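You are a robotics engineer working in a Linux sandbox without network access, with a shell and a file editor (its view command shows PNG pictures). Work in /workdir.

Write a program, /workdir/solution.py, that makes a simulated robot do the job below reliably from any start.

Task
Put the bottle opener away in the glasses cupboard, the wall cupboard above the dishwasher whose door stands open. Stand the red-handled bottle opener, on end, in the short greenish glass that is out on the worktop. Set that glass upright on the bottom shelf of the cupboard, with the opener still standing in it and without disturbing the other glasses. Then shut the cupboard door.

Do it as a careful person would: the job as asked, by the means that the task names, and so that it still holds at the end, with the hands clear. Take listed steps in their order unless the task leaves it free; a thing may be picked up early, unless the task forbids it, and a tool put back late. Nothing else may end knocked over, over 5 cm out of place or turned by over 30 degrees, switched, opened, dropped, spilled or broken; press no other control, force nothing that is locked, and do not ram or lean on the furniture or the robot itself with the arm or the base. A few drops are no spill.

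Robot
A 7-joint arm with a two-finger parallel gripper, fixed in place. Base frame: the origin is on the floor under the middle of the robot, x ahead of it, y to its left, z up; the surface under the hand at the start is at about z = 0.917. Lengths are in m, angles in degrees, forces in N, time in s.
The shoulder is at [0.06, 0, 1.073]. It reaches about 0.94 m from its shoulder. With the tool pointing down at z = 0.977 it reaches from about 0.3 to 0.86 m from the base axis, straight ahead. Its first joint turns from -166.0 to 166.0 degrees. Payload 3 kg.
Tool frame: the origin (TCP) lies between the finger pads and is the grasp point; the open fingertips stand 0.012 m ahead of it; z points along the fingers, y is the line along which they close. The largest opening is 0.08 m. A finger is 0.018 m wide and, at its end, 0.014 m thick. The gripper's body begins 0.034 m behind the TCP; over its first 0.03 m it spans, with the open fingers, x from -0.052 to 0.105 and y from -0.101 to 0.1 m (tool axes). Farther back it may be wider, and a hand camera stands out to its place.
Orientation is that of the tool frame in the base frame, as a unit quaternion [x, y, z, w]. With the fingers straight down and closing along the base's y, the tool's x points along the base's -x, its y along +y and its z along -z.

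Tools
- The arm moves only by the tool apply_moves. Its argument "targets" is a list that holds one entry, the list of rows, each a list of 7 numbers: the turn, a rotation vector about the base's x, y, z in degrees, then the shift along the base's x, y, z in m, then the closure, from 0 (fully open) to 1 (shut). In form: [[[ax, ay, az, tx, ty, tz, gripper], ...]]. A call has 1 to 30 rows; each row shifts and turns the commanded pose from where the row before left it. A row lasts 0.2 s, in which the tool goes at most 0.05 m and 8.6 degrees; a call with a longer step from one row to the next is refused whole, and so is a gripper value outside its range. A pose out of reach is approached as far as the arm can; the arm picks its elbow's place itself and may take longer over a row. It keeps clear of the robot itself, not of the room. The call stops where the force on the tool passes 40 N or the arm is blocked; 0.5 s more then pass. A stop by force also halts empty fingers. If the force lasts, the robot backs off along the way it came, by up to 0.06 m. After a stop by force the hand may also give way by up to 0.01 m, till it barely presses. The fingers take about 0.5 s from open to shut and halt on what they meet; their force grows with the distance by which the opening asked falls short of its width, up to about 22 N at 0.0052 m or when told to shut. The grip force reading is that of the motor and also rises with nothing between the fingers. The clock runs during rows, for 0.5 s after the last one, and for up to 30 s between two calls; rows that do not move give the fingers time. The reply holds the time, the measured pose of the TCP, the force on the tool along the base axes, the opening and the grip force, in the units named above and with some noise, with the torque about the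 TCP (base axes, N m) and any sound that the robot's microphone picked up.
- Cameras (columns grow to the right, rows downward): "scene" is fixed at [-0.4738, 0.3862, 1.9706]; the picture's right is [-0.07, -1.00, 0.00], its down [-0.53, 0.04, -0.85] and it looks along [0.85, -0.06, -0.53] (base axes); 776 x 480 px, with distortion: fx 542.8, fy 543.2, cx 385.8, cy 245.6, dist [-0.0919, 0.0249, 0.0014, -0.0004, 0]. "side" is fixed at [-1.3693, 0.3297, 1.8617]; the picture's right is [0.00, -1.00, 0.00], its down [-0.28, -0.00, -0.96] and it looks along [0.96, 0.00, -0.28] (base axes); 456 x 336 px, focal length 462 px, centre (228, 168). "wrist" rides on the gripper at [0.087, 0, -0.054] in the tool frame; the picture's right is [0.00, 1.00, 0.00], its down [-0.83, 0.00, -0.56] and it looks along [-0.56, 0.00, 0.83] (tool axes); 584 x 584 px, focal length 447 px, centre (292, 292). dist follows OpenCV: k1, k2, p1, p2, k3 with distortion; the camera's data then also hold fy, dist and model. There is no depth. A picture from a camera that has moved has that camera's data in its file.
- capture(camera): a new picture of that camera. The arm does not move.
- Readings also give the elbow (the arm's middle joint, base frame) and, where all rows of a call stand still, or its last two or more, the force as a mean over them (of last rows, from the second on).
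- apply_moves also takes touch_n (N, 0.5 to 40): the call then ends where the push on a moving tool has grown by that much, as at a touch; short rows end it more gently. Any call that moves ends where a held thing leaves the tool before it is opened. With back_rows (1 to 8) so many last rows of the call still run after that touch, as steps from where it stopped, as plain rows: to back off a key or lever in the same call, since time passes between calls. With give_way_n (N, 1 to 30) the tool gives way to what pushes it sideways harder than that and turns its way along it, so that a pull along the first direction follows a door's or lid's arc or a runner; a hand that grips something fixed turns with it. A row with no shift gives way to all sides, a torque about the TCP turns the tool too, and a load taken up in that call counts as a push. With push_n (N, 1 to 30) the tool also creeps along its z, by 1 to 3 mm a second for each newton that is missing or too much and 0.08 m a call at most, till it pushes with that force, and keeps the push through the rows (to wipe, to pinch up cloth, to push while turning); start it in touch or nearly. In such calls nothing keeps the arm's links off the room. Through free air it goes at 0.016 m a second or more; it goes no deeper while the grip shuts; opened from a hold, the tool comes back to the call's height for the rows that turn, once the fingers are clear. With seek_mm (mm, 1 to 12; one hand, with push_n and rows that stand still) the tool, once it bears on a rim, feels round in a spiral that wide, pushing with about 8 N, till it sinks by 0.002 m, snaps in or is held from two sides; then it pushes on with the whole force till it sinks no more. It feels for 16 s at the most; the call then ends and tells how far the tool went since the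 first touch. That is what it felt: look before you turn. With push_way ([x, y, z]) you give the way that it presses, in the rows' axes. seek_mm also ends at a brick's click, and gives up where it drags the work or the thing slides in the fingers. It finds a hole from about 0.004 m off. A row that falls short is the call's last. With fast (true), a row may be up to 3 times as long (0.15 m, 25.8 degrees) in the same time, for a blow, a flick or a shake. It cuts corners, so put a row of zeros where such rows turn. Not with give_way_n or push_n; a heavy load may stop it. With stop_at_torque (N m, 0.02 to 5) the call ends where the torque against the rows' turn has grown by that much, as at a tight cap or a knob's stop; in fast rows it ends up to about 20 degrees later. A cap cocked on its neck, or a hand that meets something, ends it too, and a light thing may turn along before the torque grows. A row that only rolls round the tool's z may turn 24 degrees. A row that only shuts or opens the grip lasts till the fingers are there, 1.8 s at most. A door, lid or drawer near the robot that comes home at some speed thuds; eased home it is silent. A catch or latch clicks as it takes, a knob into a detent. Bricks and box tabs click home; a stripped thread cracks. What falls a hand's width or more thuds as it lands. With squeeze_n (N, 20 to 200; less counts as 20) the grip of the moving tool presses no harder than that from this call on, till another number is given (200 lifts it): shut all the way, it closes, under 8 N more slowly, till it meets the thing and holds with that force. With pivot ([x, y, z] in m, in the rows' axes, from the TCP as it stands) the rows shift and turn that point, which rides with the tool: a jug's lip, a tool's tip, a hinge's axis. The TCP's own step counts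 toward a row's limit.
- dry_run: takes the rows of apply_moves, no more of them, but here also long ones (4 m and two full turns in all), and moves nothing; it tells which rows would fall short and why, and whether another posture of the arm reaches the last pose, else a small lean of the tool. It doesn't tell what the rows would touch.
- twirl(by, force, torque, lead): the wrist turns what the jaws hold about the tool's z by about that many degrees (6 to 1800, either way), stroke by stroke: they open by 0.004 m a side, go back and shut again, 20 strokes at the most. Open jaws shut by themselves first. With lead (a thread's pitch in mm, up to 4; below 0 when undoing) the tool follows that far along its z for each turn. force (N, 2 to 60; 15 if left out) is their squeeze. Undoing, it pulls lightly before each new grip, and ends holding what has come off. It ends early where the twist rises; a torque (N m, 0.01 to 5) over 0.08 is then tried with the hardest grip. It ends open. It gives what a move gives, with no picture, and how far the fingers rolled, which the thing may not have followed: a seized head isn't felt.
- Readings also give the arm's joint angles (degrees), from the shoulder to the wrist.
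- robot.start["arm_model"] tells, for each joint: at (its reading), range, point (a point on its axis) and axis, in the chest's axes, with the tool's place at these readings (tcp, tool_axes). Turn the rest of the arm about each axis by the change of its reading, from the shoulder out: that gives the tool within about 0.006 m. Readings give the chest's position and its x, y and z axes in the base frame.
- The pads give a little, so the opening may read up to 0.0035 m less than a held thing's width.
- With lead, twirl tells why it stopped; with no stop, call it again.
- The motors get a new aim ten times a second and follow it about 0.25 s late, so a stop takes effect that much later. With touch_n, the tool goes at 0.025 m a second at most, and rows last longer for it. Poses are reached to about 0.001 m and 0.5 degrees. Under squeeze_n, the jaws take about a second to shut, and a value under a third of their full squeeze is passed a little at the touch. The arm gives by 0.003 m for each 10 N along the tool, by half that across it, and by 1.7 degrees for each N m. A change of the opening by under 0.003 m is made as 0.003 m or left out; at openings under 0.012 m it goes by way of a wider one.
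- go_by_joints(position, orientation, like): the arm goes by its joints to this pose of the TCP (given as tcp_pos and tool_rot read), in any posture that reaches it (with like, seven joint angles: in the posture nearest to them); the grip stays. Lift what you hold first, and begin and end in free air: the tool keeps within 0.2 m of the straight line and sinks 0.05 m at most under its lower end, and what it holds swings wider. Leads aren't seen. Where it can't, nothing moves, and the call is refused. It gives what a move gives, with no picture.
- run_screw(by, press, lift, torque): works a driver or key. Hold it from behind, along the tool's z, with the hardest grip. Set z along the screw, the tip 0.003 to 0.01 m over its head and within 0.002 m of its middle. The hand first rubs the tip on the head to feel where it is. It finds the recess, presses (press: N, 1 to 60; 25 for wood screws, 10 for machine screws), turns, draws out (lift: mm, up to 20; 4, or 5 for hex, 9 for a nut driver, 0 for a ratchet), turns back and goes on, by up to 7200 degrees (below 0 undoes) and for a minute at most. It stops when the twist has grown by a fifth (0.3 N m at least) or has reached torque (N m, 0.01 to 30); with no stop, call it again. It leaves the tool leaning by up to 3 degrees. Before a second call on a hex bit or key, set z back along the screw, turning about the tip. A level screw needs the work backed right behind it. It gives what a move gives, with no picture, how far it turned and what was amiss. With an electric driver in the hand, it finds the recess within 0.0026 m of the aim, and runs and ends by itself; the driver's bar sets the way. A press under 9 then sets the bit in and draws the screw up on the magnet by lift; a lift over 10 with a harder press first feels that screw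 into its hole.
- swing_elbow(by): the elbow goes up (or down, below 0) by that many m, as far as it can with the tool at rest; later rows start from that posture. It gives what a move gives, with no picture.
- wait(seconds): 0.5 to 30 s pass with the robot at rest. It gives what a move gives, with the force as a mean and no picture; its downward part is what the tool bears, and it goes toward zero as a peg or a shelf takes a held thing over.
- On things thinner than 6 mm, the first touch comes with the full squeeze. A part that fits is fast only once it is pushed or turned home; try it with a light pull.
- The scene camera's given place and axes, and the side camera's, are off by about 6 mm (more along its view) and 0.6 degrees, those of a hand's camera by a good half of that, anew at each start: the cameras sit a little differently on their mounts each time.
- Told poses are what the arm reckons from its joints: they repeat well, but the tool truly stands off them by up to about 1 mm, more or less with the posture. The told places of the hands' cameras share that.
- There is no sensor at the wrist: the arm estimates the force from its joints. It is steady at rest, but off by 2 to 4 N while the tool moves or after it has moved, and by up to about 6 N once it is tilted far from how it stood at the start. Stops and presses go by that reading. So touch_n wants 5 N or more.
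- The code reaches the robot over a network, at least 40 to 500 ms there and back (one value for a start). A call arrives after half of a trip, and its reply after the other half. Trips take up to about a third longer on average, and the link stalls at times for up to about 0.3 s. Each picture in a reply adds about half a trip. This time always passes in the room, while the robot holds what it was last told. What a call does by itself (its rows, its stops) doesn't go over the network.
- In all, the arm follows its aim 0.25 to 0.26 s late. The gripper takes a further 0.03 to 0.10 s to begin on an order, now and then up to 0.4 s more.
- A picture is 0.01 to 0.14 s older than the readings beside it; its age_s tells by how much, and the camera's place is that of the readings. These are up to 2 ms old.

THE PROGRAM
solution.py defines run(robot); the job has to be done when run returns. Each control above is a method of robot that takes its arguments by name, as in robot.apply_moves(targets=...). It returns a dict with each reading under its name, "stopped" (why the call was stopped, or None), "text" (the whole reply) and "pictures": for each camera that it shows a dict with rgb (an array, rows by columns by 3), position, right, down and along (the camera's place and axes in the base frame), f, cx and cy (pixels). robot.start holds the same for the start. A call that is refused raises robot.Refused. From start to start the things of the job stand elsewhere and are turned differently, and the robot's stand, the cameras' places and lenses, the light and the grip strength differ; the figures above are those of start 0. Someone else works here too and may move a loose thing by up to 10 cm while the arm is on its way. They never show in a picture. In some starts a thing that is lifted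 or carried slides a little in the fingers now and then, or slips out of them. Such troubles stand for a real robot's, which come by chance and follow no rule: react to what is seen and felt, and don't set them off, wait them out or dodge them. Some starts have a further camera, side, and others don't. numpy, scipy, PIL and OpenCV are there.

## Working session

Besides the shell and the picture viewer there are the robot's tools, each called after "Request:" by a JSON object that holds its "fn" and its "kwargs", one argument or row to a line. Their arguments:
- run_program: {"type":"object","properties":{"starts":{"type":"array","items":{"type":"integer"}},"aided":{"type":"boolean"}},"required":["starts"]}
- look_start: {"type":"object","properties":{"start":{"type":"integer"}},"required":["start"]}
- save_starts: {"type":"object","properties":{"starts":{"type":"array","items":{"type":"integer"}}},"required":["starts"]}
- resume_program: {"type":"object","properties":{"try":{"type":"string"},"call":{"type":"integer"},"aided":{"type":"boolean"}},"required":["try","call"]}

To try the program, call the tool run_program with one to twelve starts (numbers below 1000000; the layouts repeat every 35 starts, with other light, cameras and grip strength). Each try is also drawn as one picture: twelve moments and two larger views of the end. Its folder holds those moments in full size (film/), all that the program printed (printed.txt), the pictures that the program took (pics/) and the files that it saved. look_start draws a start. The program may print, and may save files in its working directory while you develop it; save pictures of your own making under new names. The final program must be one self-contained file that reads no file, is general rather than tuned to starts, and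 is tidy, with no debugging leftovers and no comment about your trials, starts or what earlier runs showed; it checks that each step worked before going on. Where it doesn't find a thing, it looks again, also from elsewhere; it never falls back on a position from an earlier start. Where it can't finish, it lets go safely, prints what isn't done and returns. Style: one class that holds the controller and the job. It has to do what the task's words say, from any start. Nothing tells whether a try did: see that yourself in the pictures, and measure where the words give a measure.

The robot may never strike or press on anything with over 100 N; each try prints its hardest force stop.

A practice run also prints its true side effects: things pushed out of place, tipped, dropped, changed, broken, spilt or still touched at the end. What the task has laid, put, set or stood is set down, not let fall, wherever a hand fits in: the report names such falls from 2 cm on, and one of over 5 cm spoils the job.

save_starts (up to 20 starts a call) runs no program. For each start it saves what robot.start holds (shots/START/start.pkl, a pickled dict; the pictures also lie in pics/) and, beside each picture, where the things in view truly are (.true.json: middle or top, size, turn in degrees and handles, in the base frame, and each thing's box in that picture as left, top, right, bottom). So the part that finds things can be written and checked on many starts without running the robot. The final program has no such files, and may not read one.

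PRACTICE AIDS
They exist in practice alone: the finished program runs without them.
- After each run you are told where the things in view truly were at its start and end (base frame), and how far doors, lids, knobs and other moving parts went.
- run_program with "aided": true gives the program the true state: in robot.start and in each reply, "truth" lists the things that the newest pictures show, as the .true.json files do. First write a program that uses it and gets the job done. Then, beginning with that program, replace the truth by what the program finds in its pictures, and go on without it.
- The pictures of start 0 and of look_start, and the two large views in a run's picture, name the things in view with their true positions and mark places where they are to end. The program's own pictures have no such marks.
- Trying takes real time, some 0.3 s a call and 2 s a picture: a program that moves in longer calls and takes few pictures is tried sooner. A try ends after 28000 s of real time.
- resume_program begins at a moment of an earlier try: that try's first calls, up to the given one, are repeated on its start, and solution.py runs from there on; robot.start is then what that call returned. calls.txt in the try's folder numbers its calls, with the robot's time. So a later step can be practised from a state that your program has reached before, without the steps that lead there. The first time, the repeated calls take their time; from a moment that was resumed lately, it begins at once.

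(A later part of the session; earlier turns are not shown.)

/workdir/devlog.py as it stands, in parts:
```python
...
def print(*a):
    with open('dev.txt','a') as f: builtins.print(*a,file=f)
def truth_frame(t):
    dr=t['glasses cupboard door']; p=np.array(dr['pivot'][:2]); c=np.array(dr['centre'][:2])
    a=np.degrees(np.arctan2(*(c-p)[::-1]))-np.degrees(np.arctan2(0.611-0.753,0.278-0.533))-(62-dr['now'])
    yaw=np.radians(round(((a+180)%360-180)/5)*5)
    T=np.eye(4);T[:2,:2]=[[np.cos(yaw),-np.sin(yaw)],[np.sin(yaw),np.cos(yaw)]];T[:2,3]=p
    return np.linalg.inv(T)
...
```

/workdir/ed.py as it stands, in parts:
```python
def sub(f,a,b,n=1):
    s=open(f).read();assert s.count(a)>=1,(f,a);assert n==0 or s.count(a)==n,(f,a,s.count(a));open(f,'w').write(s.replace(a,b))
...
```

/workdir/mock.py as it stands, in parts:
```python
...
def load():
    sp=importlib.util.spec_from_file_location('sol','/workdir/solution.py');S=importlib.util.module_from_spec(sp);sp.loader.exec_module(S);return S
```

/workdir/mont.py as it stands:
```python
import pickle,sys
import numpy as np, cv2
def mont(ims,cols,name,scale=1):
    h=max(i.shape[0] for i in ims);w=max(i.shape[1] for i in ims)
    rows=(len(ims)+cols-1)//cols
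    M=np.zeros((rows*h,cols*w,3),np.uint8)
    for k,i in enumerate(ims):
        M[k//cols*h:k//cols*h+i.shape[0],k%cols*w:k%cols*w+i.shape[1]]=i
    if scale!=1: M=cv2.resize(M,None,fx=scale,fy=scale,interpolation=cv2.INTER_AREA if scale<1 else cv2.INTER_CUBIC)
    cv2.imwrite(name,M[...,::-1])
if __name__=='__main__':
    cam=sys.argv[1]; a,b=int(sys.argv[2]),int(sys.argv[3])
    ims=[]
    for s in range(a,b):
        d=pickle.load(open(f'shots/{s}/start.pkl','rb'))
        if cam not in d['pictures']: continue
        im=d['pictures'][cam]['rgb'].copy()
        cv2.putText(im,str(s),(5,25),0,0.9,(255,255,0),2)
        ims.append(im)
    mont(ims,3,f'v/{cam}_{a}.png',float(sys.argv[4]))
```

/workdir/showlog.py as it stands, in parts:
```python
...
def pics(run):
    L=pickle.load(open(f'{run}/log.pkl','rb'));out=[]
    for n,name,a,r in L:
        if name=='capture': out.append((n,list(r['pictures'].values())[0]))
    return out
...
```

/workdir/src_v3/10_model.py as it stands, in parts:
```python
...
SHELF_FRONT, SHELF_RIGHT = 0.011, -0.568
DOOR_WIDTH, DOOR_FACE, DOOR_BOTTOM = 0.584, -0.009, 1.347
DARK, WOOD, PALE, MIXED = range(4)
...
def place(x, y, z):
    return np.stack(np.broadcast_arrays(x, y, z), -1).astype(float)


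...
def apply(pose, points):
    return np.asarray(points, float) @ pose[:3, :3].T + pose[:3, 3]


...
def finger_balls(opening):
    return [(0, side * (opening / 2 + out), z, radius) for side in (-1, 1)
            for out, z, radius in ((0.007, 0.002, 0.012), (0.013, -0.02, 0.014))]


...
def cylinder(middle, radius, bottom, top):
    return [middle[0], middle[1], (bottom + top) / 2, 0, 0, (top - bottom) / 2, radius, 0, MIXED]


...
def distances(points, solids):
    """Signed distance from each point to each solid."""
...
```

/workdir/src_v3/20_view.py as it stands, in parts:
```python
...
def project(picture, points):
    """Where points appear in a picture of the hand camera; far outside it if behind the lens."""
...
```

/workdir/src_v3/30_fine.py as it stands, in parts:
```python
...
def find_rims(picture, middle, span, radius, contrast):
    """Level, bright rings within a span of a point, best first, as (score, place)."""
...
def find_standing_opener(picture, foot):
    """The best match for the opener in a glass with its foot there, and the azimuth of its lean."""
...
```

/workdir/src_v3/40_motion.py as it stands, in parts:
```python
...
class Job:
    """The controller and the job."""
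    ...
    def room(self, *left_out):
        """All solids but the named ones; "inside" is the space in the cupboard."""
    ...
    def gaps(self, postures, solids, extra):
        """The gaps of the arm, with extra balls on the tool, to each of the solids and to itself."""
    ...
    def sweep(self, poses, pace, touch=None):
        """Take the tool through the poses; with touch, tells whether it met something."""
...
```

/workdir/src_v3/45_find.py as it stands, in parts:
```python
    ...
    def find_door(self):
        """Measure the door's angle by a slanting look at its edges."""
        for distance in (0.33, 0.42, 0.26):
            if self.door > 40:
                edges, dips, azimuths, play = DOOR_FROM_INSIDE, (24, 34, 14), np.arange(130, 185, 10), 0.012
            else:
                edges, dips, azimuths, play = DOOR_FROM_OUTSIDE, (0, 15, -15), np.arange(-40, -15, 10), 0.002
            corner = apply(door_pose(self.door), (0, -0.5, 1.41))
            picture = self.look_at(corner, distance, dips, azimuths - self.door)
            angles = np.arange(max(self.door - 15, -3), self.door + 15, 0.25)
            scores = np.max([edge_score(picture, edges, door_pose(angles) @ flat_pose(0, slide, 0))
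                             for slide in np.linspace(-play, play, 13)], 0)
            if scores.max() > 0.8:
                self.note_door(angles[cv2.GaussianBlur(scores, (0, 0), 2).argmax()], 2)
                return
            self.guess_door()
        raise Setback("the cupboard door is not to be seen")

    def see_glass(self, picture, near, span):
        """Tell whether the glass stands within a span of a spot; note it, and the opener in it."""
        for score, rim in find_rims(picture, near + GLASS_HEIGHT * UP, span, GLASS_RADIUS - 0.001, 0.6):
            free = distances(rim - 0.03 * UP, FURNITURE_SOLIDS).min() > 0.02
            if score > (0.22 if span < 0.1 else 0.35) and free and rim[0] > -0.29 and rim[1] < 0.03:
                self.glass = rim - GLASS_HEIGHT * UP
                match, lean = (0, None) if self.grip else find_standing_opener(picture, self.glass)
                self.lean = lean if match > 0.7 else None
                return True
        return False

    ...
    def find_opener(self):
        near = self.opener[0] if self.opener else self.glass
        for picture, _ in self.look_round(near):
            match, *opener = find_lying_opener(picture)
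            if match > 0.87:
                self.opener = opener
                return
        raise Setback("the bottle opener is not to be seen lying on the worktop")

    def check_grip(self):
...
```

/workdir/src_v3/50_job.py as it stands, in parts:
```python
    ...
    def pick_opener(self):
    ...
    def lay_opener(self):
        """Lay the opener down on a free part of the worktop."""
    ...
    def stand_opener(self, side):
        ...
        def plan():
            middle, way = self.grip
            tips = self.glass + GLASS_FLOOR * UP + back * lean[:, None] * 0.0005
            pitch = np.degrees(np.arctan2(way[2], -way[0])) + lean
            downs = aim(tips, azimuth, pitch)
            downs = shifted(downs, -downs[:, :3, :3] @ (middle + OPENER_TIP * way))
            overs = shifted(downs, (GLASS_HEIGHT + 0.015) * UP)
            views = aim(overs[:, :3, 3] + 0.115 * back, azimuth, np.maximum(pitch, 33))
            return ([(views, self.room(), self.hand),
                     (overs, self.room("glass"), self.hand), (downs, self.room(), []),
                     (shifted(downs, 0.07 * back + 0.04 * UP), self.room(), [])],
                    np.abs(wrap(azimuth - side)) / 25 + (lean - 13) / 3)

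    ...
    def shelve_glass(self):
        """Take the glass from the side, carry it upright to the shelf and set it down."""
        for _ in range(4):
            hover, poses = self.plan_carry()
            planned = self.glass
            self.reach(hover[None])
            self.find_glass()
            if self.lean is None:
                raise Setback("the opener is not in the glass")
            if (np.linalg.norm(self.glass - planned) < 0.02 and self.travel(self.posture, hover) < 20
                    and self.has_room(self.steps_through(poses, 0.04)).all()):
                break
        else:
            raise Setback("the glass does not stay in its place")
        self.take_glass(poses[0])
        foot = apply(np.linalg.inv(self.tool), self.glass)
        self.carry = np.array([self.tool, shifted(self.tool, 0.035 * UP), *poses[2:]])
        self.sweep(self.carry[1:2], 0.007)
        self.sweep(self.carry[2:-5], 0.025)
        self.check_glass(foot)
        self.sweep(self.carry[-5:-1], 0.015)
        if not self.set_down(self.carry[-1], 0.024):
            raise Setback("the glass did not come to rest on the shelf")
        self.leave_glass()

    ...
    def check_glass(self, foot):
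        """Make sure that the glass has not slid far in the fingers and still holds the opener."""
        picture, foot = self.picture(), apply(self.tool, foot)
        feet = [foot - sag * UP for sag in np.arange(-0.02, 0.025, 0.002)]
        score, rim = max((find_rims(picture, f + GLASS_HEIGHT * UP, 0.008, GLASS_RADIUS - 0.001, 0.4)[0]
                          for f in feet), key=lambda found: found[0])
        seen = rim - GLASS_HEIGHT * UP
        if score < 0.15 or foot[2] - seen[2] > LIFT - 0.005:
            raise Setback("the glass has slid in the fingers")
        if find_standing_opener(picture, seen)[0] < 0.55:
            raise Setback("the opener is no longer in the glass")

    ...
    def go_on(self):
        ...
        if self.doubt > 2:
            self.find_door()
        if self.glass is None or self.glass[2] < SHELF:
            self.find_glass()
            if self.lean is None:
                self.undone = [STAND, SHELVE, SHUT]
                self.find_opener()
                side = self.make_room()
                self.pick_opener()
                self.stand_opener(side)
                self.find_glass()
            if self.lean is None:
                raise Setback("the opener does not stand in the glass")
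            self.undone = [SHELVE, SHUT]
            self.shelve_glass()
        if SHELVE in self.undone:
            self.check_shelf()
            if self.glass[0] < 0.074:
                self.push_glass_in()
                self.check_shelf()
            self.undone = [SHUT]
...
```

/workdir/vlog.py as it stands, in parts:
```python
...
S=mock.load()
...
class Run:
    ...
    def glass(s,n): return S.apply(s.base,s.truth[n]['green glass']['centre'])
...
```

View /workdir/v/log.png

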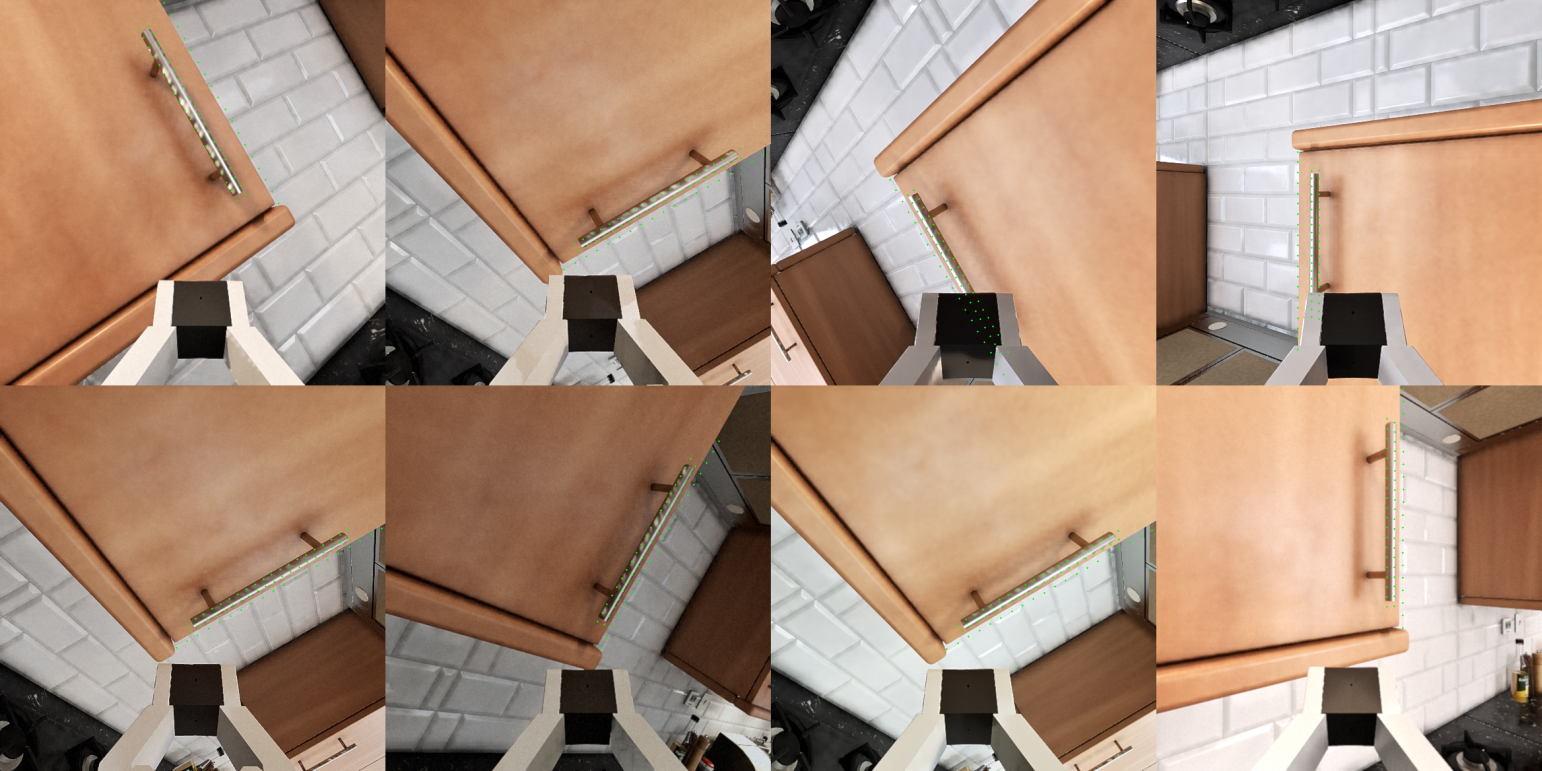

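```bash
cd /workdir && sleep 560; cat /tmp/m1.txt /tmp/m2.txt | cut -c1-420
```

```text
1:0 calls 50 jumps 14 path 1005 t 22 lean -20 pitch 33 | grasp -11 14 | at [ 0.092 -0.45 ] | ok
1:1 calls 48 jumps 18 path 1005 t 25 lean -30 pitch 17 | grasp -30 14 | at [ 0.092 -0.45 ] | ok
1:2 calls 55 jumps 20 path 1090 t 20 lean -20 pitch 33 | grasp -20 14 | at [ 0.092 -0.45 ] | ok
1:3 calls 68 jumps 30 path 1572 t 24 lean -20 pitch 25 | grasp -0 14 | at [ 0.092 -0.45 ] | ok
1:4 calls 44 jumps 14 path 835 t 26 lean -40 pitch 33 | grasp -31 14 | at [ 0.082 -0.45 ] | ok
1:5 calls 71 jumps 26 path 1413 t 40 Setback: the arm cannot reach the glass. | LAID | lean -10 pitch 33 | grasp -16 14 | at [ 0.092 -0.45 ] | ok
1:6 calls 53 jumps 18 path 1223 t 27 lean -0 pitch 33 | grasp -10 14 | at [ 0.092 -0.45 ] | ok
1:7 calls 60 jumps 23 path 1365 t 22 lean 90 pitch 33 | grasp 6 10 | at [ 0.037 -0.45 ] | off 20 in go/push_glass_in/push_glass_in | odd in go/push_glass_in/push_glass_in | PUSHED to 0.084 | at [ 0.084 -0.45 ] | ok
1:8 calls 68 jumps 26 path 1210 t 32 grasp -45 40 | MOVED [-0.041 -0.249] | lean -20 pitch 17 | grasp -14 14 | at [ 0.092 -0.45 ] | ok
1:9 calls 52 jumps 16 path 1207 t 27 lean -20 pitch 33 | grasp -13 14 | at [ 0.092 -0.46 ] | ok
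1:10 calls 53 jumps 22 path 1076 t 36 lean -40 pitch 17 | grasp -28 14 | at [ 0.092 -0.44 ] | ok
1:11 calls 59 jumps 23 path 1361 t 32 lean -30 pitch 33 | grasp -53 14 | at [ 0.092 -0.45 ] | ok
1:12 calls 54 jumps 20 path 1133 t 34 lean -40 pitch 33 | grasp -21 14 | at [ 0.092 -0.45 ] | ok
1:13 calls 50 jumps 13 path 991 t 28 lean -10 pitch 25 | grasp -10 14 | at [ 0.092 -0.45 ] | ok
1:14 calls 60 jumps 26 path 1142 t 31 lean -10 pitch 25 | grasp -12 14 | at [ 0.092 -0.45 ] | ok
1:15 calls 53 jumps 23 path 1015 t 26 lean 0 pitch 33 | grasp -3 14 | at [ 0.092 -0.45 ] | ok
1:16 calls 53 jumps 14 path 1073 t 36 lean -0 pitch 33 | grasp -8 14 | at [ 0.092 -0.45 ] | ok
1:17 calls 58 jumps 19 path 1192 t 26 lean -30 pitch 25 | grasp -21 14 | at [ 0.092 -0.45 ] | ok
1:18 calls 79 jumps 31 path 1330 t 33 Setback: the arm cannot reach the glass. | LAID | lean -20 pitch 33 | grasp -25 14 | at [ 0.092 -0.45 ] | ok
1:19 calls 60 jumps 28 path 1282 t 28 lean 0 pitch 33 | grasp 10 14 | at [ 0.092 -0.45 ] | ok
1:20 calls 54 jumps 19 path 1154 t 29 lean -20 pitch 33 | grasp -23 14 | at [ 0.092 -0.45 ] | ok
2:0 calls 53 jumps 15 path 1019 t 26 lean -20 pitch 33 | grasp -20 14 | at [ 0.092 -0.45 ] | ok
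2:1 calls 51 jumps 18 path 1090 t 23 lean -20 pitch 17 | grasp -18 14 | at [ 0.092 -0.45 ] | ok
2:2 calls 60 jumps 22 path 1328 t 21 lean -20 pitch 17 | grasp -18 14 | at [ 0.092 -0.45 ] | ok
2:3 calls 56 jumps 18 path 1146 t 22 lean -10 pitch 17 | grasp -3 14 | at [ 0.092 -0.45 ] | ok
2:4 calls 46 jumps 13 path 851 t 25 lean -30 pitch 33 | grasp -23 14 | at [ 0.082 -0.45 ] | ok
2:5 calls 52 jumps 18 path 1106 t 30 lean -10 pitch 33 | grasp -16 14 | at [ 0.092 -0.45 ] | ok
2:6 calls 57 jumps 20 path 1167 t 35 lean -20 pitch 25 | grasp -25 14 | at [ 0.092 -0.45 ] | ok
2:7 calls 62 jumps 23 path 1357 t 21 lean 80 pitch 33 | grasp 1 10 | at [ 0.037 -0.45 ] | off 16 in go/push_glass_in/push_glass_in | odd in go/push_glass_in/push_glass_in | PUSHED to 0.084 | at [ 0.084 -0.45 ] | ok
2:8 calls 56 jumps 23 path 1037 t 36 lean -20 pitch 33 | grasp -16 14 | at [ 0.092 -0.45 ] | ok
2:9 calls 58 jumps 22 path 1219 t 34 lean -20 pitch 33 | grasp -30 14 | at [ 0.092 -0.46 ] | ok
2:10 calls 56 jumps 19 path 1128 t 40 lean -20 pitch 33 | grasp -13 20 | at [ 0.092 -0.45 ] | ok
2:11 calls 56 jumps 23 path 1383 t 37 lean -20 pitch 33 | grasp -37 14 | at [ 0.092 -0.45 ] | ok
2:12 calls 72 jumps 35 path 1733 t 51 lean -40 pitch 17 | grasp -44 14 | at [ 0.092 -0.45 ] | ok
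2:13 calls 48 jumps 15 path 977 t 23 lean 0 pitch 33 | grasp -6 14 | at [ 0.092 -0.45 ] | ok
2:14 calls 56 jumps 24 path 1144 t 30 lean 10 pitch 10 | grasp 4 14 | at [ 0.092 -0.45 ] | ok
2:15 calls 55 jumps 19 path 1050 t 33 lean -10 pitch 33 | grasp -14 14 | at [ 0.092 -0.45 ] | ok
2:16 calls 55 jumps 19 path 1196 t 30 lean 20 pitch 33 | grasp 23 14 | at [ 0.092 -0.45 ] | ok
2:17 calls 55 jumps 18 path 1051 t 26 lean -40 pitch 17 | grasp -35 14 | at [ 0.092 -0.45 ] | ok
2:18 calls 54 jumps 19 path 975 t 26 lean -40 pitch 33 | grasp -44 14 | at [ 0.092 -0.44 ] | ok
2:19 calls 52 jumps 19 path 918 t 26 lean -0 pitch 25 | grasp -12 14 | at [ 0.092 -0.45 ] | ok
2:20 calls 48 jumps 16 path 972 t 24 lean -40 pitch 17 | grasp -37 14 | at [ 0.092 -0.45 ] | ok
```

```bash
cd /workdir && export OMP_NUM_THREADS=1 OPENBLAS_NUM_THREADS=1 && python3 - <<'E'
from ed import *
f='src/10_model.py'
sub(f,'DOOR_WIDTH, DOOR_FACE, DOOR_BOTTOM = 0.584,','DOOR_WIDTH, DOOR_FACE, DOOR_BOTTOM = 0.582,')
f='src/45_find.py'
sub(f,'np.arange(-40, -15, 10), 0.002','np.arange(-32, -15, 8), 0.002')
sub(f,'(0, -0.5, 1.41)','(0, -0.5, 1.43)')
sub(f,'''                self.opener = opener
                return
''','''                self.opener = opener
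                self.see_glass(picture, self.glass, 0.1)
                return
''')
f='src/50_job.py'
sub(f,'''        self.sweep(self.carry[2:-5], 0.025)
        self.check_glass(foot)
        self.sweep(self.carry[-5:-1], 0.015)
''','''        for part, pace in zip(np.split(self.carry[2:-1], (4, 9)), (0.025, 0.025, 0.015)):
            self.check_glass(foot)
            self.sweep(part, pace)
''')
sub(f,'''                     (overs, self.room("glass"), self.hand), (downs, self.room(), []),
''','''                     (overs, self.room("glass"), self.hand), (downs, self.room(), finger_balls(0.08)),
''')
sub(f,'''                self.pick_opener()
''','''                self.pick_opener()
                if self.grip[1][0] > 0 or abs(self.grip[0][0]) > 0.015:  # not held as it has to be
                    self.lay_opener()
                    self.pick_opener()
''')
E
./build.sh; cat > t_sag.py <<'E'
from vlog import *
import os
if not os.path.exists('/tmp/sag.pkl'):
    D=[]
    for r in sorted(glob.glob('runs/01[567]_*')):
        R=Run(r);ns=sorted(R.pics)
        for i,n in enumerate(ns):
            t=R.tags[n] or ''
            if 'check_glass' in t or 'take_glass' in t and i+1<len(ns) and 'take_glass' not in R.tags[ns[i+1]]: D.append((r[5:],n,t[:5],R.glass(n)-(0,0,.04),R.truth[n]['green glass']['tilt'],R.pics[n]))
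    pickle.dump(D,open('/tmp/sag.pkl','wb'))
for r,n,t,foot,tilt,p in pickle.load(open('/tmp/sag.pkl','rb')):
    feet=[foot-s*S.UP for s in np.arange(-.02,.025,.002)]
    F=[S.find_rims(p,f+.08*S.UP,.008,.034,.4)[0] for f in feet];sc,rim=max(F,key=lambda f:f[0]);seen=rim-.08*S.UP
    print(r,n,t,'tilt',tilt,'score %.2f'%sc,((seen-foot)*1000).round(),'opener %.2f'%S.find_standing_opener(p,seen)[0])
E
python3 t_sag.py
```

```text
015_start13 65 take_ tilt 0 score 0.32 [0. 0. 0.] opener 0.95
015_start13 79 take_ tilt 0 score 0.31 [-1.  1.  0.] opener 0.91
015_start13 83 check tilt 4 score 0.31 [ 2.  0. -2.] opener 0.93
015_start13 98 take_ tilt 0 score 0.33 [0. 0. 0.] opener 0.93
015_start13 102 check tilt 4 score 0.30 [ 2. -1. -2.] opener 0.95
015_start17 49 take_ tilt 0 score 0.40 [ 1. -1.  0.] opener 0.91
015_start17 54 check tilt 0 score 0.32 [0. 0. 0.] opener 0.93
015_start3 55 take_ tilt 0 score 0.45 [0. 0. 0.] opener 0.89
015_start3 60 check tilt 0 score 0.34 [0. 0. 0.] opener 0.95
016_start11 52 take_ tilt 0 score 0.30 [0. 1. 0.] opener 0.93
016_start11 56 check tilt 0 score 0.23 [1. 0. 0.] opener 0.93
016_start15 91 take_ tilt 0 score 0.43 [1. 0. 0.] opener 0.94
016_start15 96 check tilt 4 score 0.31 [-1. -1.  0.] opener 0.91
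016_start15 110 take_ tilt 0 score 0.43 [0. 1. 0.] opener 0.93
016_start15 114 check tilt 1 score 0.37 [-1.  1.  0.] opener 0.86
016_start16 53 take_ tilt 0 score 0.38 [0. 0. 0.] opener 0.90
016_start16 58 check tilt 1 score 0.30 [ 0. -1.  2.] opener 0.91
016_start18 60 take_ tilt 0 score 0.33 [0. 1. 0.] opener 0.95
016_start18 75 take_ tilt 0 score 0.40 [0. 0. 0.] opener 0.87
016_start18 87 take_ tilt 0 score 0.34 [0. 0. 0.] opener 0.92
016_start18 91 check tilt 1 score 0.32 [0. 0. 0.] opener 0.93
016_start19 52 take_ tilt 0 score 0.42 [0. 0. 0.] opener 0.94
016_start19 57 check tilt 0 score 0.34 [1. 0. 0.] opener 0.93
016_start2 78 take_ tilt 0 score 0.31 [0. 1. 0.] opener 0.90
016_start2 83 check tilt 1 score 0.30 [0. 1. 0.] opener 0.88
016_start20 43 take_ tilt 0 score 0.39 [0. 0. 0.] opener 0.89
016_start20 48 check tilt 0 score 0.30 [-1.  0.  2.] opener 0.89
016_start21 49 take_ tilt 0 score 0.29 [-1.  1.  2.] opener 0.91
016_start21 54 check tilt 0 score 0.30 [-1.  1.  0.] opener 0.93
016_start22 78 take_ tilt 0 score 0.40 [-1.  0.  0.] opener 0.93
016_start22 83 check tilt 0 score 0.31 [0. 0. 0.] opener 0.92
016_start23 64 take_ tilt 0 score 0.35 [1. 0. 0.] opener 0.90
016_start23 69 check tilt 3 score 0.24 [ 2. -2.  0.] opener 0.94
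016_start4 45 take_ tilt 0 score 0.27 [0. 0. 0.] opener 0.92
016_start4 49 check tilt 2 score 0.29 [2. 0. 0.] opener 0.88
016_start7 54 take_ tilt 0 score 0.35 [1. 0. 0.] opener 0.93
016_start7 58 check tilt 1 score 0.23 [1. 0. 0.] opener 0.93
017_start24 45 take_ tilt 0 score 0.31 [0. 0. 0.] opener 0.91
017_start24 50 check tilt 0 score 0.26 [0. 1. 0.] opener 0.93
017_start25 57 take_ tilt 0 score 0.23 [0. 0. 0.] opener 0.94
017_start25 61 check tilt 0 score 0.28 [0. 0. 0.] opener 0.93
017_start26 48 take_ tilt 0 score 0.36 [0. 0. 0.] opener 0.92
017_start26 53 check tilt 1 score 0.30 [0. 0. 0.] opener 0.91
017_start27 55 take_ tilt 0 score 0.36 [ 0.  0. -2.] opener 0.94
017_start27 68 take_ tilt 0 score 0.40 [-1.  1. -2.] opener 0.95
017_start27 73 check tilt 1 score 0.30 [-1.  0.  0.] opener 0.95
017_start28 48 take_ tilt 0 score 0.41 [0. 1. 2.] opener 0.88
017_start28 52 check tilt 0 score 0.34 [ 0. -1.  0.] opener 0.92
017_start29 62 take_ tilt 0 score 0.45 [ 0. -1.  0.] opener 0.93
017_start29 66 check tilt 0 score 0.34 [1. 1. 0.] opener 0.94
017_start30 51 take_ tilt 0 score 0.46 [0. 0. 0.] opener 0.91
017_start30 55 check tilt 1 score 0.33 [ 0. -1.  0.] opener 0.90
017_start31 53 take_ tilt 0 score 0.40 [0. 1. 0.] opener 0.95
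017_start31 57 check tilt 0 score 0.32 [0. 0. 0.] opener 0.91
017_start32 88 take_ tilt 0 score 0.25 [0. 0. 0.] opener 0.92
017_start32 93 check tilt 1 score 0.28 [0. 0. 0.] opener 0.93
017_start33 54 take_ tilt 0 score 0.24 [0. 0. 0.] opener 0.94
017_start33 59 check tilt 1 score 0.26 [0. 0. 0.] opener 0.94
017_start34 46 take_ tilt 0 score 0.36 [0. 0. 0.] opener 0.89
017_start34 50 check tilt 0 score 0.31 [0. 0. 0.] opener 0.93
017_start35 52 take_ tilt 0 score 0.34 [1. 0. 0.] opener 0.90
017_start35 56 check tilt 1 score 0.25 [ 2.  0. -2.] opener 0.94
017_start35 69 take_ tilt 0 score 0.35 [-1.  1.  0.] opener 0.93
017_start35 74 check tilt 1 score 0.28 [1. 0. 0.] opener 0.93
```

```bash
cd /workdir && export OMP_NUM_THREADS=1 OPENBLAS_NUM_THREADS=1 && cat > t_rim2.py <<'E'
from vlog import *
import os,collections
if not os.path.exists('/tmp/rim.pkl'):
    D=[]
    for r in sorted(glob.glob('runs/01[567]_*')):
        R=Run(r)
        for n in R.pics:
            t=R.tags[n] or ''
            k=[k for k in('check_glass','take_glass','check_shelf','find_glass/look/','find_glass/shelve','find_glass','find_opener') if k in t]
            if k: D.append((r[5:],n,k[0],R.glass(n)+(0,0,.04),R.pics[n]))
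    pickle.dump(D,open('/tmp/rim.pkl','wb'))
D=pickle.load(open('/tmp/rim.pkl','rb'))
for c in (.4,.6,.9,1.3):
    T=collections.defaultdict(list);F=collections.defaultdict(list)
    for r,n,k,rim,p in D:
        u=S.project(p,rim);vis=(np.abs(u-292)<250).all()
        span=.3 if 'find' in k else .05
        if not vis and span<.1: continue
        rims=S.find_rims(p,rim if vis else S.place(-.04,-.38,.99),span,.034,c)
        rims=[(s,q) for s,q in rims if S.distances(q-.03*S.UP,S.FURNITURE_SOLIDS).min()>.02 and q[0]>-.29 and q[1]<.03]
        if vis: T[k].append((round(float(max([s for s,q in rims if np.linalg.norm(q-rim)<.008]+[0])),2),r,n))
        F[k].append((round(float(max([s for s,q in rims if np.linalg.norm(q-rim)>=.008]+[0])),2),r,n))
    print('contrast',c)
    for k in T: print('  ',k.ljust(18),len(T[k]),'true',sorted(T[k])[:3],'false',sorted(F[k])[-2:])
E
python3 t_rim2.py; cat /tmp/m1.txt /tmp/m2.txt | grep -v "^[12]:\([0-9]\|1[0-9]\|20\) " | cut -c1-420
```

```text
contrast 0.4
   find_glass         88 true [(0.26, '017_start25', 18), (0.36, '017_start28', 14), (0.44, '017_start25', 51)] false [(0.26, '017_start31', 39), (0.28, '015_start17', 19)]
   find_opener        55 true [(0.26, '016_start2', 43), (0.27, '016_start2', 38), (0.37, '017_start28', 15)] false [(0.26, '017_start30', 20), (0.28, '015_start17', 20)]
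   find_glass/shelve  35 true [(0.4, '017_start25', 53), (0.4, '017_start33', 50), (0.46, '016_start4', 41)] false [(0.25, '016_start18', 56), (0.25, '016_start18', 83)]
   take_glass         68 true [(0.23, '017_start25', 57), (0.24, '017_start33', 54), (0.25, '017_start32', 88)] false [(0.18, '016_start23', 62), (0.22, '017_start28', 46)]
   check_glass        29 true [(0.23, '016_start11', 56), (0.23, '016_start7', 58), (0.24, '016_start23', 69)] false [(0.14, '017_start24', 50), (0.18, '015_start17', 54)]
   check_shelf        27 true [(0.48, '016_start7', 64), (0.49, '016_start11', 62), (0.5, '016_start23', 75)] false [(0.19, '017_start29', 72), (0.21, '016_start4', 55)]
contrast 0.6
   find_glass         88 true [(0.27, '017_start25', 18), (0.37, '017_start28', 14), (0.5, '016_start18', 26)] false [(0.27, '017_start31', 39), (0.28, '015_start17', 19)]
   find_opener        55 true [(0.24, '016_start2', 38), (0.24, '016_start2', 43), (0.38, '017_start28', 15)] false [(0.24, '017_start30', 20), (0.28, '015_start17', 20)]
   find_glass/shelve  35 true [(0.5, '017_start25', 53), (0.5, '017_start33', 50), (0.55, '016_start4', 41)] false [(0.25, '016_start18', 83), (0.27, '016_start18', 56)]
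   take_glass         68 true [(0.32, '017_start25', 57), (0.33, '017_start32', 88), (0.34, '017_start33', 54)] false [(0.18, '016_start18', 60), (0.2, '017_start28', 46)]
   check_glass        29 true [(0.24, '016_start7', 58), (0.28, '016_start11', 56), (0.28, '016_start23', 69)] false [(0.14, '016_start11', 56), (0.16, '015_start17', 54)]
   check_shelf        27 true [(0.46, '016_start7', 64), (0.48, '015_start3', 66), (0.5, '016_start11', 62)] false [(0.17, '017_start29', 72), (0.2, '016_start4', 55)]
contrast 0.9
   find_glass         88 true [(0.28, '017_start25', 18), (0.37, '017_start28', 14), (0.48, '016_start18', 26)] false [(0.27, '015_start17', 19), (0.27, '016_start18', 81)]
   find_opener        55 true [(0.2, '016_start2', 43), (0.21, '016_start2', 38), (0.38, '017_start28', 15)] false [(0.23, '016_start16', 26), (0.28, '015_start17', 20)]
   find_glass/shelve  35 true [(0.59, '017_start33', 50), (0.6, '017_start25', 53), (0.61, '015_start13', 75)] false [(0.24, '016_start18', 83), (0.26, '016_start18', 56)]
   take_glass         68 true [(0.4, '017_start25', 57), (0.41, '016_start11', 52), (0.41, '016_start21', 49)] false [(0.16, '016_start2', 78), (0.19, '017_start28', 46)]
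   check_glass        29 true [(0.25, '016_start7', 58), (0.28, '015_start13', 102), (0.31, '015_start13', 83)] false [(0.13, '015_start17', 54), (0.13, '016_start11', 56)]
   check_shelf        27 true [(0.41, '016_start7', 64), (0.42, '015_start3', 66), (0.46, '016_start11', 62)] false [(0.15, '017_start29', 72), (0.19, '016_start4', 55)]
contrast 1.3
   find_glass         88 true [(0.26, '017_start25', 18), (0.36, '017_start28', 14), (0.45, '016_start18', 26)] false [(0.26, '015_start17', 19), (0.27, '016_start18', 81)]
   find_opener        55 true [(0.16, '016_start2', 43), (0.17, '016_start2', 38), (0.36, '017_start28', 15)] false [(0.21, '016_start16', 26), (0.26, '015_start17', 20)]
   find_glass/shelve  35 true [(0.63, '015_start13', 75), (0.65, '016_start4', 41), (0.65, '017_start33', 50)] false [(0.23, '015_start13', 75), (0.23, '016_start18', 56)]
   take_glass         68 true [(0.44, '016_start11', 52), (0.45, '016_start21', 49), (0.46, '016_start7', 54)] false [(0.14, '017_start28', 48), (0.17, '017_start28', 46)]
   check_glass        29 true [(0.24, '016_start7', 58), (0.26, '015_start13', 102), (0.28, '015_start13', 83)] false [(0.1, '015_start17', 54), (0.11, '016_start11', 56)]
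   check_shelf        27 true [(0.34, '016_start7', 64), (0.35, '015_start3', 66), (0.4, '016_start11', 62)] false [(0.13, '017_start29', 72), (0.17, '016_start4', 55)]
1:21 calls 53 jumps 16 path 1002 t 27 lean -10 pitch 25 | grasp 1 14 | at [ 0.092 -0.45 ] | ok
1:22 calls 53 jumps 19 path 1008 t 27 lean 10 pitch 33 | grasp 4 14 | at [ 0.092 -0.45 ] | ok
1:23 calls 53 jumps 21 path 1150 t 32 lean -10 pitch 17 | grasp -11 14 | at [ 0.082 -0.45 ] | ok
1:24 calls 52 jumps 19 path 1182 t 38 lean -0 pitch 33 | grasp -19 14 | at [ 0.092 -0.45 ] | ok
1:25 calls 54 jumps 23 path 1178 t 36 lean -0 pitch 33 | grasp -3 14 | at [ 0.092 -0.45 ] | ok
1:26 calls 56 jumps 21 path 1301 t 39 lean -20 pitch 33 | grasp -14 14 | at [ 0.092 -0.45 ] | ok
1:27 calls 57 jumps 22 path 1220 t 28 lean 70 pitch 25 | grasp 6 14 | at [ 0.092 -0.44 ] | ok
1:28 calls 51 jumps 19 path 944 t 36 lean -0 pitch 33 | grasp -1 14 | at [ 0.092 -0.45 ] | ok
1:29 calls 71 jumps 24 path 1328 t 70 Setback: the arm cannot reach the glass. | LAID | lean -20 pitch 33 | grasp -28 14 | at [ 0.092 -0.45 ] | ok
1:30 calls 54 jumps 21 path 1291 t 35 lean -30 pitch 33 | grasp -10 14 | at [ 0.092 -0.45 ] | ok
1:31 calls 51 jumps 21 path 1209 t 41 lean -20 pitch 33 | grasp -25 14 | at [ 0.092 -0.45 ] | ok
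1:32 calls 55 jumps 15 path 992 t 72 lean -20 pitch 17 | grasp -22 14 | at [ 0.092 -0.45 ] | NOWAY reach/push_door/push_door/shut_door | Setback: the arm finds no clear way. | ok
1:33 calls 60 jumps 16 path 1227 t 39 lean 10 pitch 33 | grasp 18 14 | at [ 0.092 -0.44 ] | ok
1:34 calls 59 jumps 24 path 1265 t 28 lean -60 pitch 33 | grasp -53 14 | at [ 0.055 -0.45 ] | off 5 in go/push_glass_in/push_glass_in | odd in go/push_glass_in/push_glass_in | PUSHED to 0.092 | at [ 0.092 -0.45 ] | ok
2:21 calls 52 jumps 16 path 989 t 28 lean -0 pitch 17 | grasp -4 14 | at [ 0.092 -0.45 ] | ok
2:22 calls 52 jumps 16 path 956 t 27 lean -10 pitch 33 | grasp -14 14 | at [ 0.092 -0.45 ] | ok
2:23 calls 53 jumps 22 path 1097 t 39 lean -10 pitch 25 | grasp -7 20 | at [ 0.092 -0.45 ] | ok
2:24 calls 55 jumps 21 path 1121 t 35 lean -20 pitch 17 | grasp -17 14 | at [ 0.092 -0.45 ] | ok
2:25 calls 58 jumps 23 path 1218 t 40 lean -0 pitch 33 | grasp 4 14 | at [ 0.092 -0.45 ] | ok
2:26 calls 51 jumps 12 path 1175 t 37 lean -20 pitch 33 | grasp -22 14 | at [ 0.092 -0.45 ] | ok
2:27 calls 64 jumps 27 path 1332 t 33 lean 80 pitch 33 | grasp 11 14 | at [ 0.092 -0.44 ] | ok
2:28 calls 57 jumps 26 path 1121 t 40 lean -0 pitch 25 | grasp -1 14 | at [ 0.092 -0.45 ] | ok
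2:29 calls 68 jumps 21 path 1227 t 56 Setback: the arm cannot reach the glass. | LAID | lean -20 pitch 17 | grasp -19 14 | at [ 0.092 -0.45 ] | ok
2:30 calls 51 jumps 20 path 1084 t 31 lean -20 pitch 33 | grasp -30 14 | at [ 0.092 -0.45 ] | ok
2:31 calls 57 jumps 27 path 1308 t 43 lean -20 pitch 33 | grasp -13 14 | at [ 0.092 -0.45 ] | ok
2:32 calls 55 jumps 16 path 1041 t 36 lean -10 pitch 33 | grasp -11 14 | at [ 0.092 -0.45 ] | ok
2:33 calls 57 jumps 17 path 1166 t 39 lean -0 pitch 33 | grasp 12 14 | at [ 0.092 -0.45 ] | ok
2:34 calls 59 jumps 21 path 1279 t 39 lean -50 pitch 17 | grasp -48 14 | at [ 0.068 -0.45 ] | odd in go/push_glass_in/push_glass_in | PUSHED to 0.092 | at [ 0.092 -0.45 ] | ok
```

```bash
cd /workdir && export OMP_NUM_THREADS=1 OPENBLAS_NUM_THREADS=1 && python3 - <<'E'
from ed import *
sub('src/45_find.py','GLASS_RADIUS - 0.001, 0.6)','GLASS_RADIUS - 0.001, 0.8)')
sub('src/45_find.py','(0.22 if span','(0.24 if span')
sub('src/50_job.py','GLASS_RADIUS - 0.001, 0.4)','GLASS_RADIUS - 0.001, 0.8)')
E
./build.sh; cat > t_tumb.py <<'E'
from vlog import *
import re
for r in sorted(sum((glob.glob('runs/%s_*'%p) for p in sys.argv[1:]),[])):
    L=pickle.load(open(r+'/log.pkl','rb'));th={x['name']:x for x in L[0][3]['truth']};B=devlog.truth_frame(th);T=[];moved=0
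    for n,name,a,d in L:
        for x in d.get('truth') or []:
            if x['name']=='water glass':
                c=S.apply(B,x['centre']);k=[np.linalg.norm(c-t) for t in T]
                if not k or min(k)>.04: T.append(c)
                else: moved=max(moved,min(k))
    line=[l for l in open(r+'/dev.txt') if 'find_rims [(' in l][0];F=np.array(eval(line.split('find_rims')[1]))
    out=[]
    for t in sorted(T,key=lambda t:t[1]):
        if t[1]<-.25:
            d=np.linalg.norm(F[:,1:]-t[:2],axis=1);out.append('(%.3f %.3f s%.2f e%.0f)'%(*t[:2],F[d.argmin(),0],d.min()*1000))
    false=[f for f in F if f[0]>.2 and min(np.linalg.norm(f[1:]-t[:2]) for t in T)>.02 and f[2]<-.25]
    class Rb: start=L[0][3]
    j=S.Job(Rb);j.base=B;sol=[S.cylinder(t,.036,S.SHELF,S.SHELF+.095) for t in T];g=[];gf=[]
    for n,name,a,d in L:
        if 'tcp_pos' in d:
            j.state=d;g.append(j.gaps(j.posture,sol,j.hand)[0,:-2].min());x=j.gaps(j.posture,S.FURNITURE_SOLIDS,[])[0];gf.append((round(x.min()*1000),int(x.argmin()),n))
    print(r[5:].ljust(12),'moved %.0f gap %.0f'%(moved*1000,min(g)*1000),min(gf),*out,'false',np.round(false,2).tolist())
E
python3 t_tumb.py 015 016 017
```

```text
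015_start13  moved 0 gap 157 (5, 14, 116) (0.253 -0.263 s0.63 e3) false []
015_start17  moved 0 gap 34 (9, 14, 71) (0.216 -0.390 s0.71 e6) (0.216 -0.290 s0.74 e7) (0.092 -0.277 s0.74 e6) false []
015_start3   moved 0 gap 109 (10, 16, 61) (0.217 -0.297 s0.60 e3) false []
016_start11  moved 0 gap 17 (6, 14, 29) (0.217 -0.445 s0.82 e3) (0.217 -0.344 s0.72 e4) (0.092 -0.331 s0.72 e4) false []
016_start15  moved 6 gap 113 (10, 14, 28) (0.190 -0.263 s0.71 e3) false []
016_start16  moved 0 gap 81 (13, 14, 74) (0.217 -0.343 s0.66 e4) false []
016_start18  moved 0 gap 110 (6, 14, 107) (0.218 -0.304 s0.54 e3) false []
016_start19  moved 0 gap 22 (10, 14, 73) (0.217 -0.445 s0.76 e2) (0.217 -0.345 s0.73 e1) (0.092 -0.333 s0.78 e1) false [[0.21, 0.14, -0.28]]
016_start2   moved 0 gap 18 (10, 14, 98) (0.217 -0.431 s0.80 e6) (0.217 -0.331 s0.77 e6) (0.092 -0.318 s0.82 e6) false []
016_start20  moved 0 gap 114 (10, 3, 25) (0.218 -0.297 s0.66 e4) false []
016_start21  moved 0 gap 14 (3, 14, 71) (0.217 -0.414 s0.78 e1) (0.217 -0.315 s0.74 e1) (0.092 -0.301 s0.78 e2) false []
016_start22  moved 0 gap 65 (9, 14, 100) (0.217 -0.359 s0.58 e9) (0.218 -0.259 s0.65 e10) false []
016_start23  moved 0 gap 18 (8, 14, 86) (0.217 -0.436 s0.75 e5) (0.217 -0.336 s0.73 e5) (0.092 -0.324 s0.81 e3) false []
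016_start4   moved 0 gap 7 (11, 14, 28) (0.216 -0.461 s0.81 e5) (0.216 -0.361 s0.77 e6) (0.092 -0.349 s0.82 e2) (0.217 -0.261 s0.71 e7) (0.086 -0.252 s0.82 e4) false [[0.22, 0.16, -0.26]]
016_start7   moved 0 gap 143 (18, 0, 55) (0.217 -0.302 s0.75 e4) false []
017_start24  moved 0 gap 60 (14, 16, 51) (0.217 -0.366 s0.71 e6) (0.217 -0.266 s0.74 e6) (0.092 -0.254 s0.70 e4) false []
017_start25  moved 0 gap 161 (14, 3, 38) (0.250 -0.263 s0.57 e4) false []
017_start26  moved 0 gap 22 (12, 14, 69) (0.217 -0.414 s0.60 e7) (0.217 -0.314 s0.66 e7) (0.092 -0.302 s0.80 e4) false []
017_start27  moved 0 gap 103 (14, 16, 74) (0.217 -0.309 s0.63 e5) false []
017_start28  moved 0 gap 59 (5, 14, 68) (0.217 -0.367 s0.73 e4) (0.217 -0.267 s0.70 e5) (0.093 -0.254 s0.80 e5) false []
017_start29  moved 0 gap 99 (8, 14, 84) (0.217 -0.323 s0.67 e1) false []
017_start30  moved 0 gap 57 (10, 14, 71) (0.217 -0.370 s0.59 e7) (0.217 -0.269 s0.60 e6) (0.093 -0.257 s0.75 e7) false []
017_start31  moved 0 gap 96 (6, 14, 26) (0.217 -0.322 s0.57 e2) false []
017_start32  moved 0 gap 20 (13, 20, 94) (0.217 -0.433 s0.75 e4) (0.217 -0.333 s0.76 e4) (0.092 -0.321 s0.79 e2) false []
017_start33  moved 0 gap 101 (1, 14, 0) (0.217 -0.315 s0.63 e6) false []
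017_start34  moved 0 gap 174 (18, 16, 51) (0.259 -0.263 s0.64 e6) false []
017_start35  moved 0 gap 112 (12, 3, 34) (0.217 -0.299 s0.68 e4) false []
```

```bash
cd /workdir && export OMP_NUM_THREADS=1 OPENBLAS_NUM_THREADS=1 && python3 - <<'E'
from vlog import *
L=pickle.load(open('runs/016_start15/log.pkl','rb'));th={x['name']:x for x in L[0][3]['truth']};B=devlog.truth_frame(th);seen=[]
for n,name,a,d in L:
    for x in d.get('truth') or []:
        if x['name']=='water glass' and x['centre'] not in seen: seen.append(x['centre']);print(n,name,S.apply(B,x['centre']))
E
sed -n 1,400p solution.py | awk 'length>110' | wc -l; awk 'length>105' solution.py | wc -l; wc -l solution.py
```

```text
0 start [ 0.0643 -0.1506  1.412 ]
0 start [ 0.0594 -0.0537  1.412 ]
0 start [ 0.1895 -0.1626  1.412 ]
0 start [ 0.1888 -0.0629  1.412 ]
3 go_by_joints [ 0.1895 -0.263   1.412 ]
130 apply_moves [ 0.0651 -0.0509  1.412 ]
0
10
1484 solution.py
```

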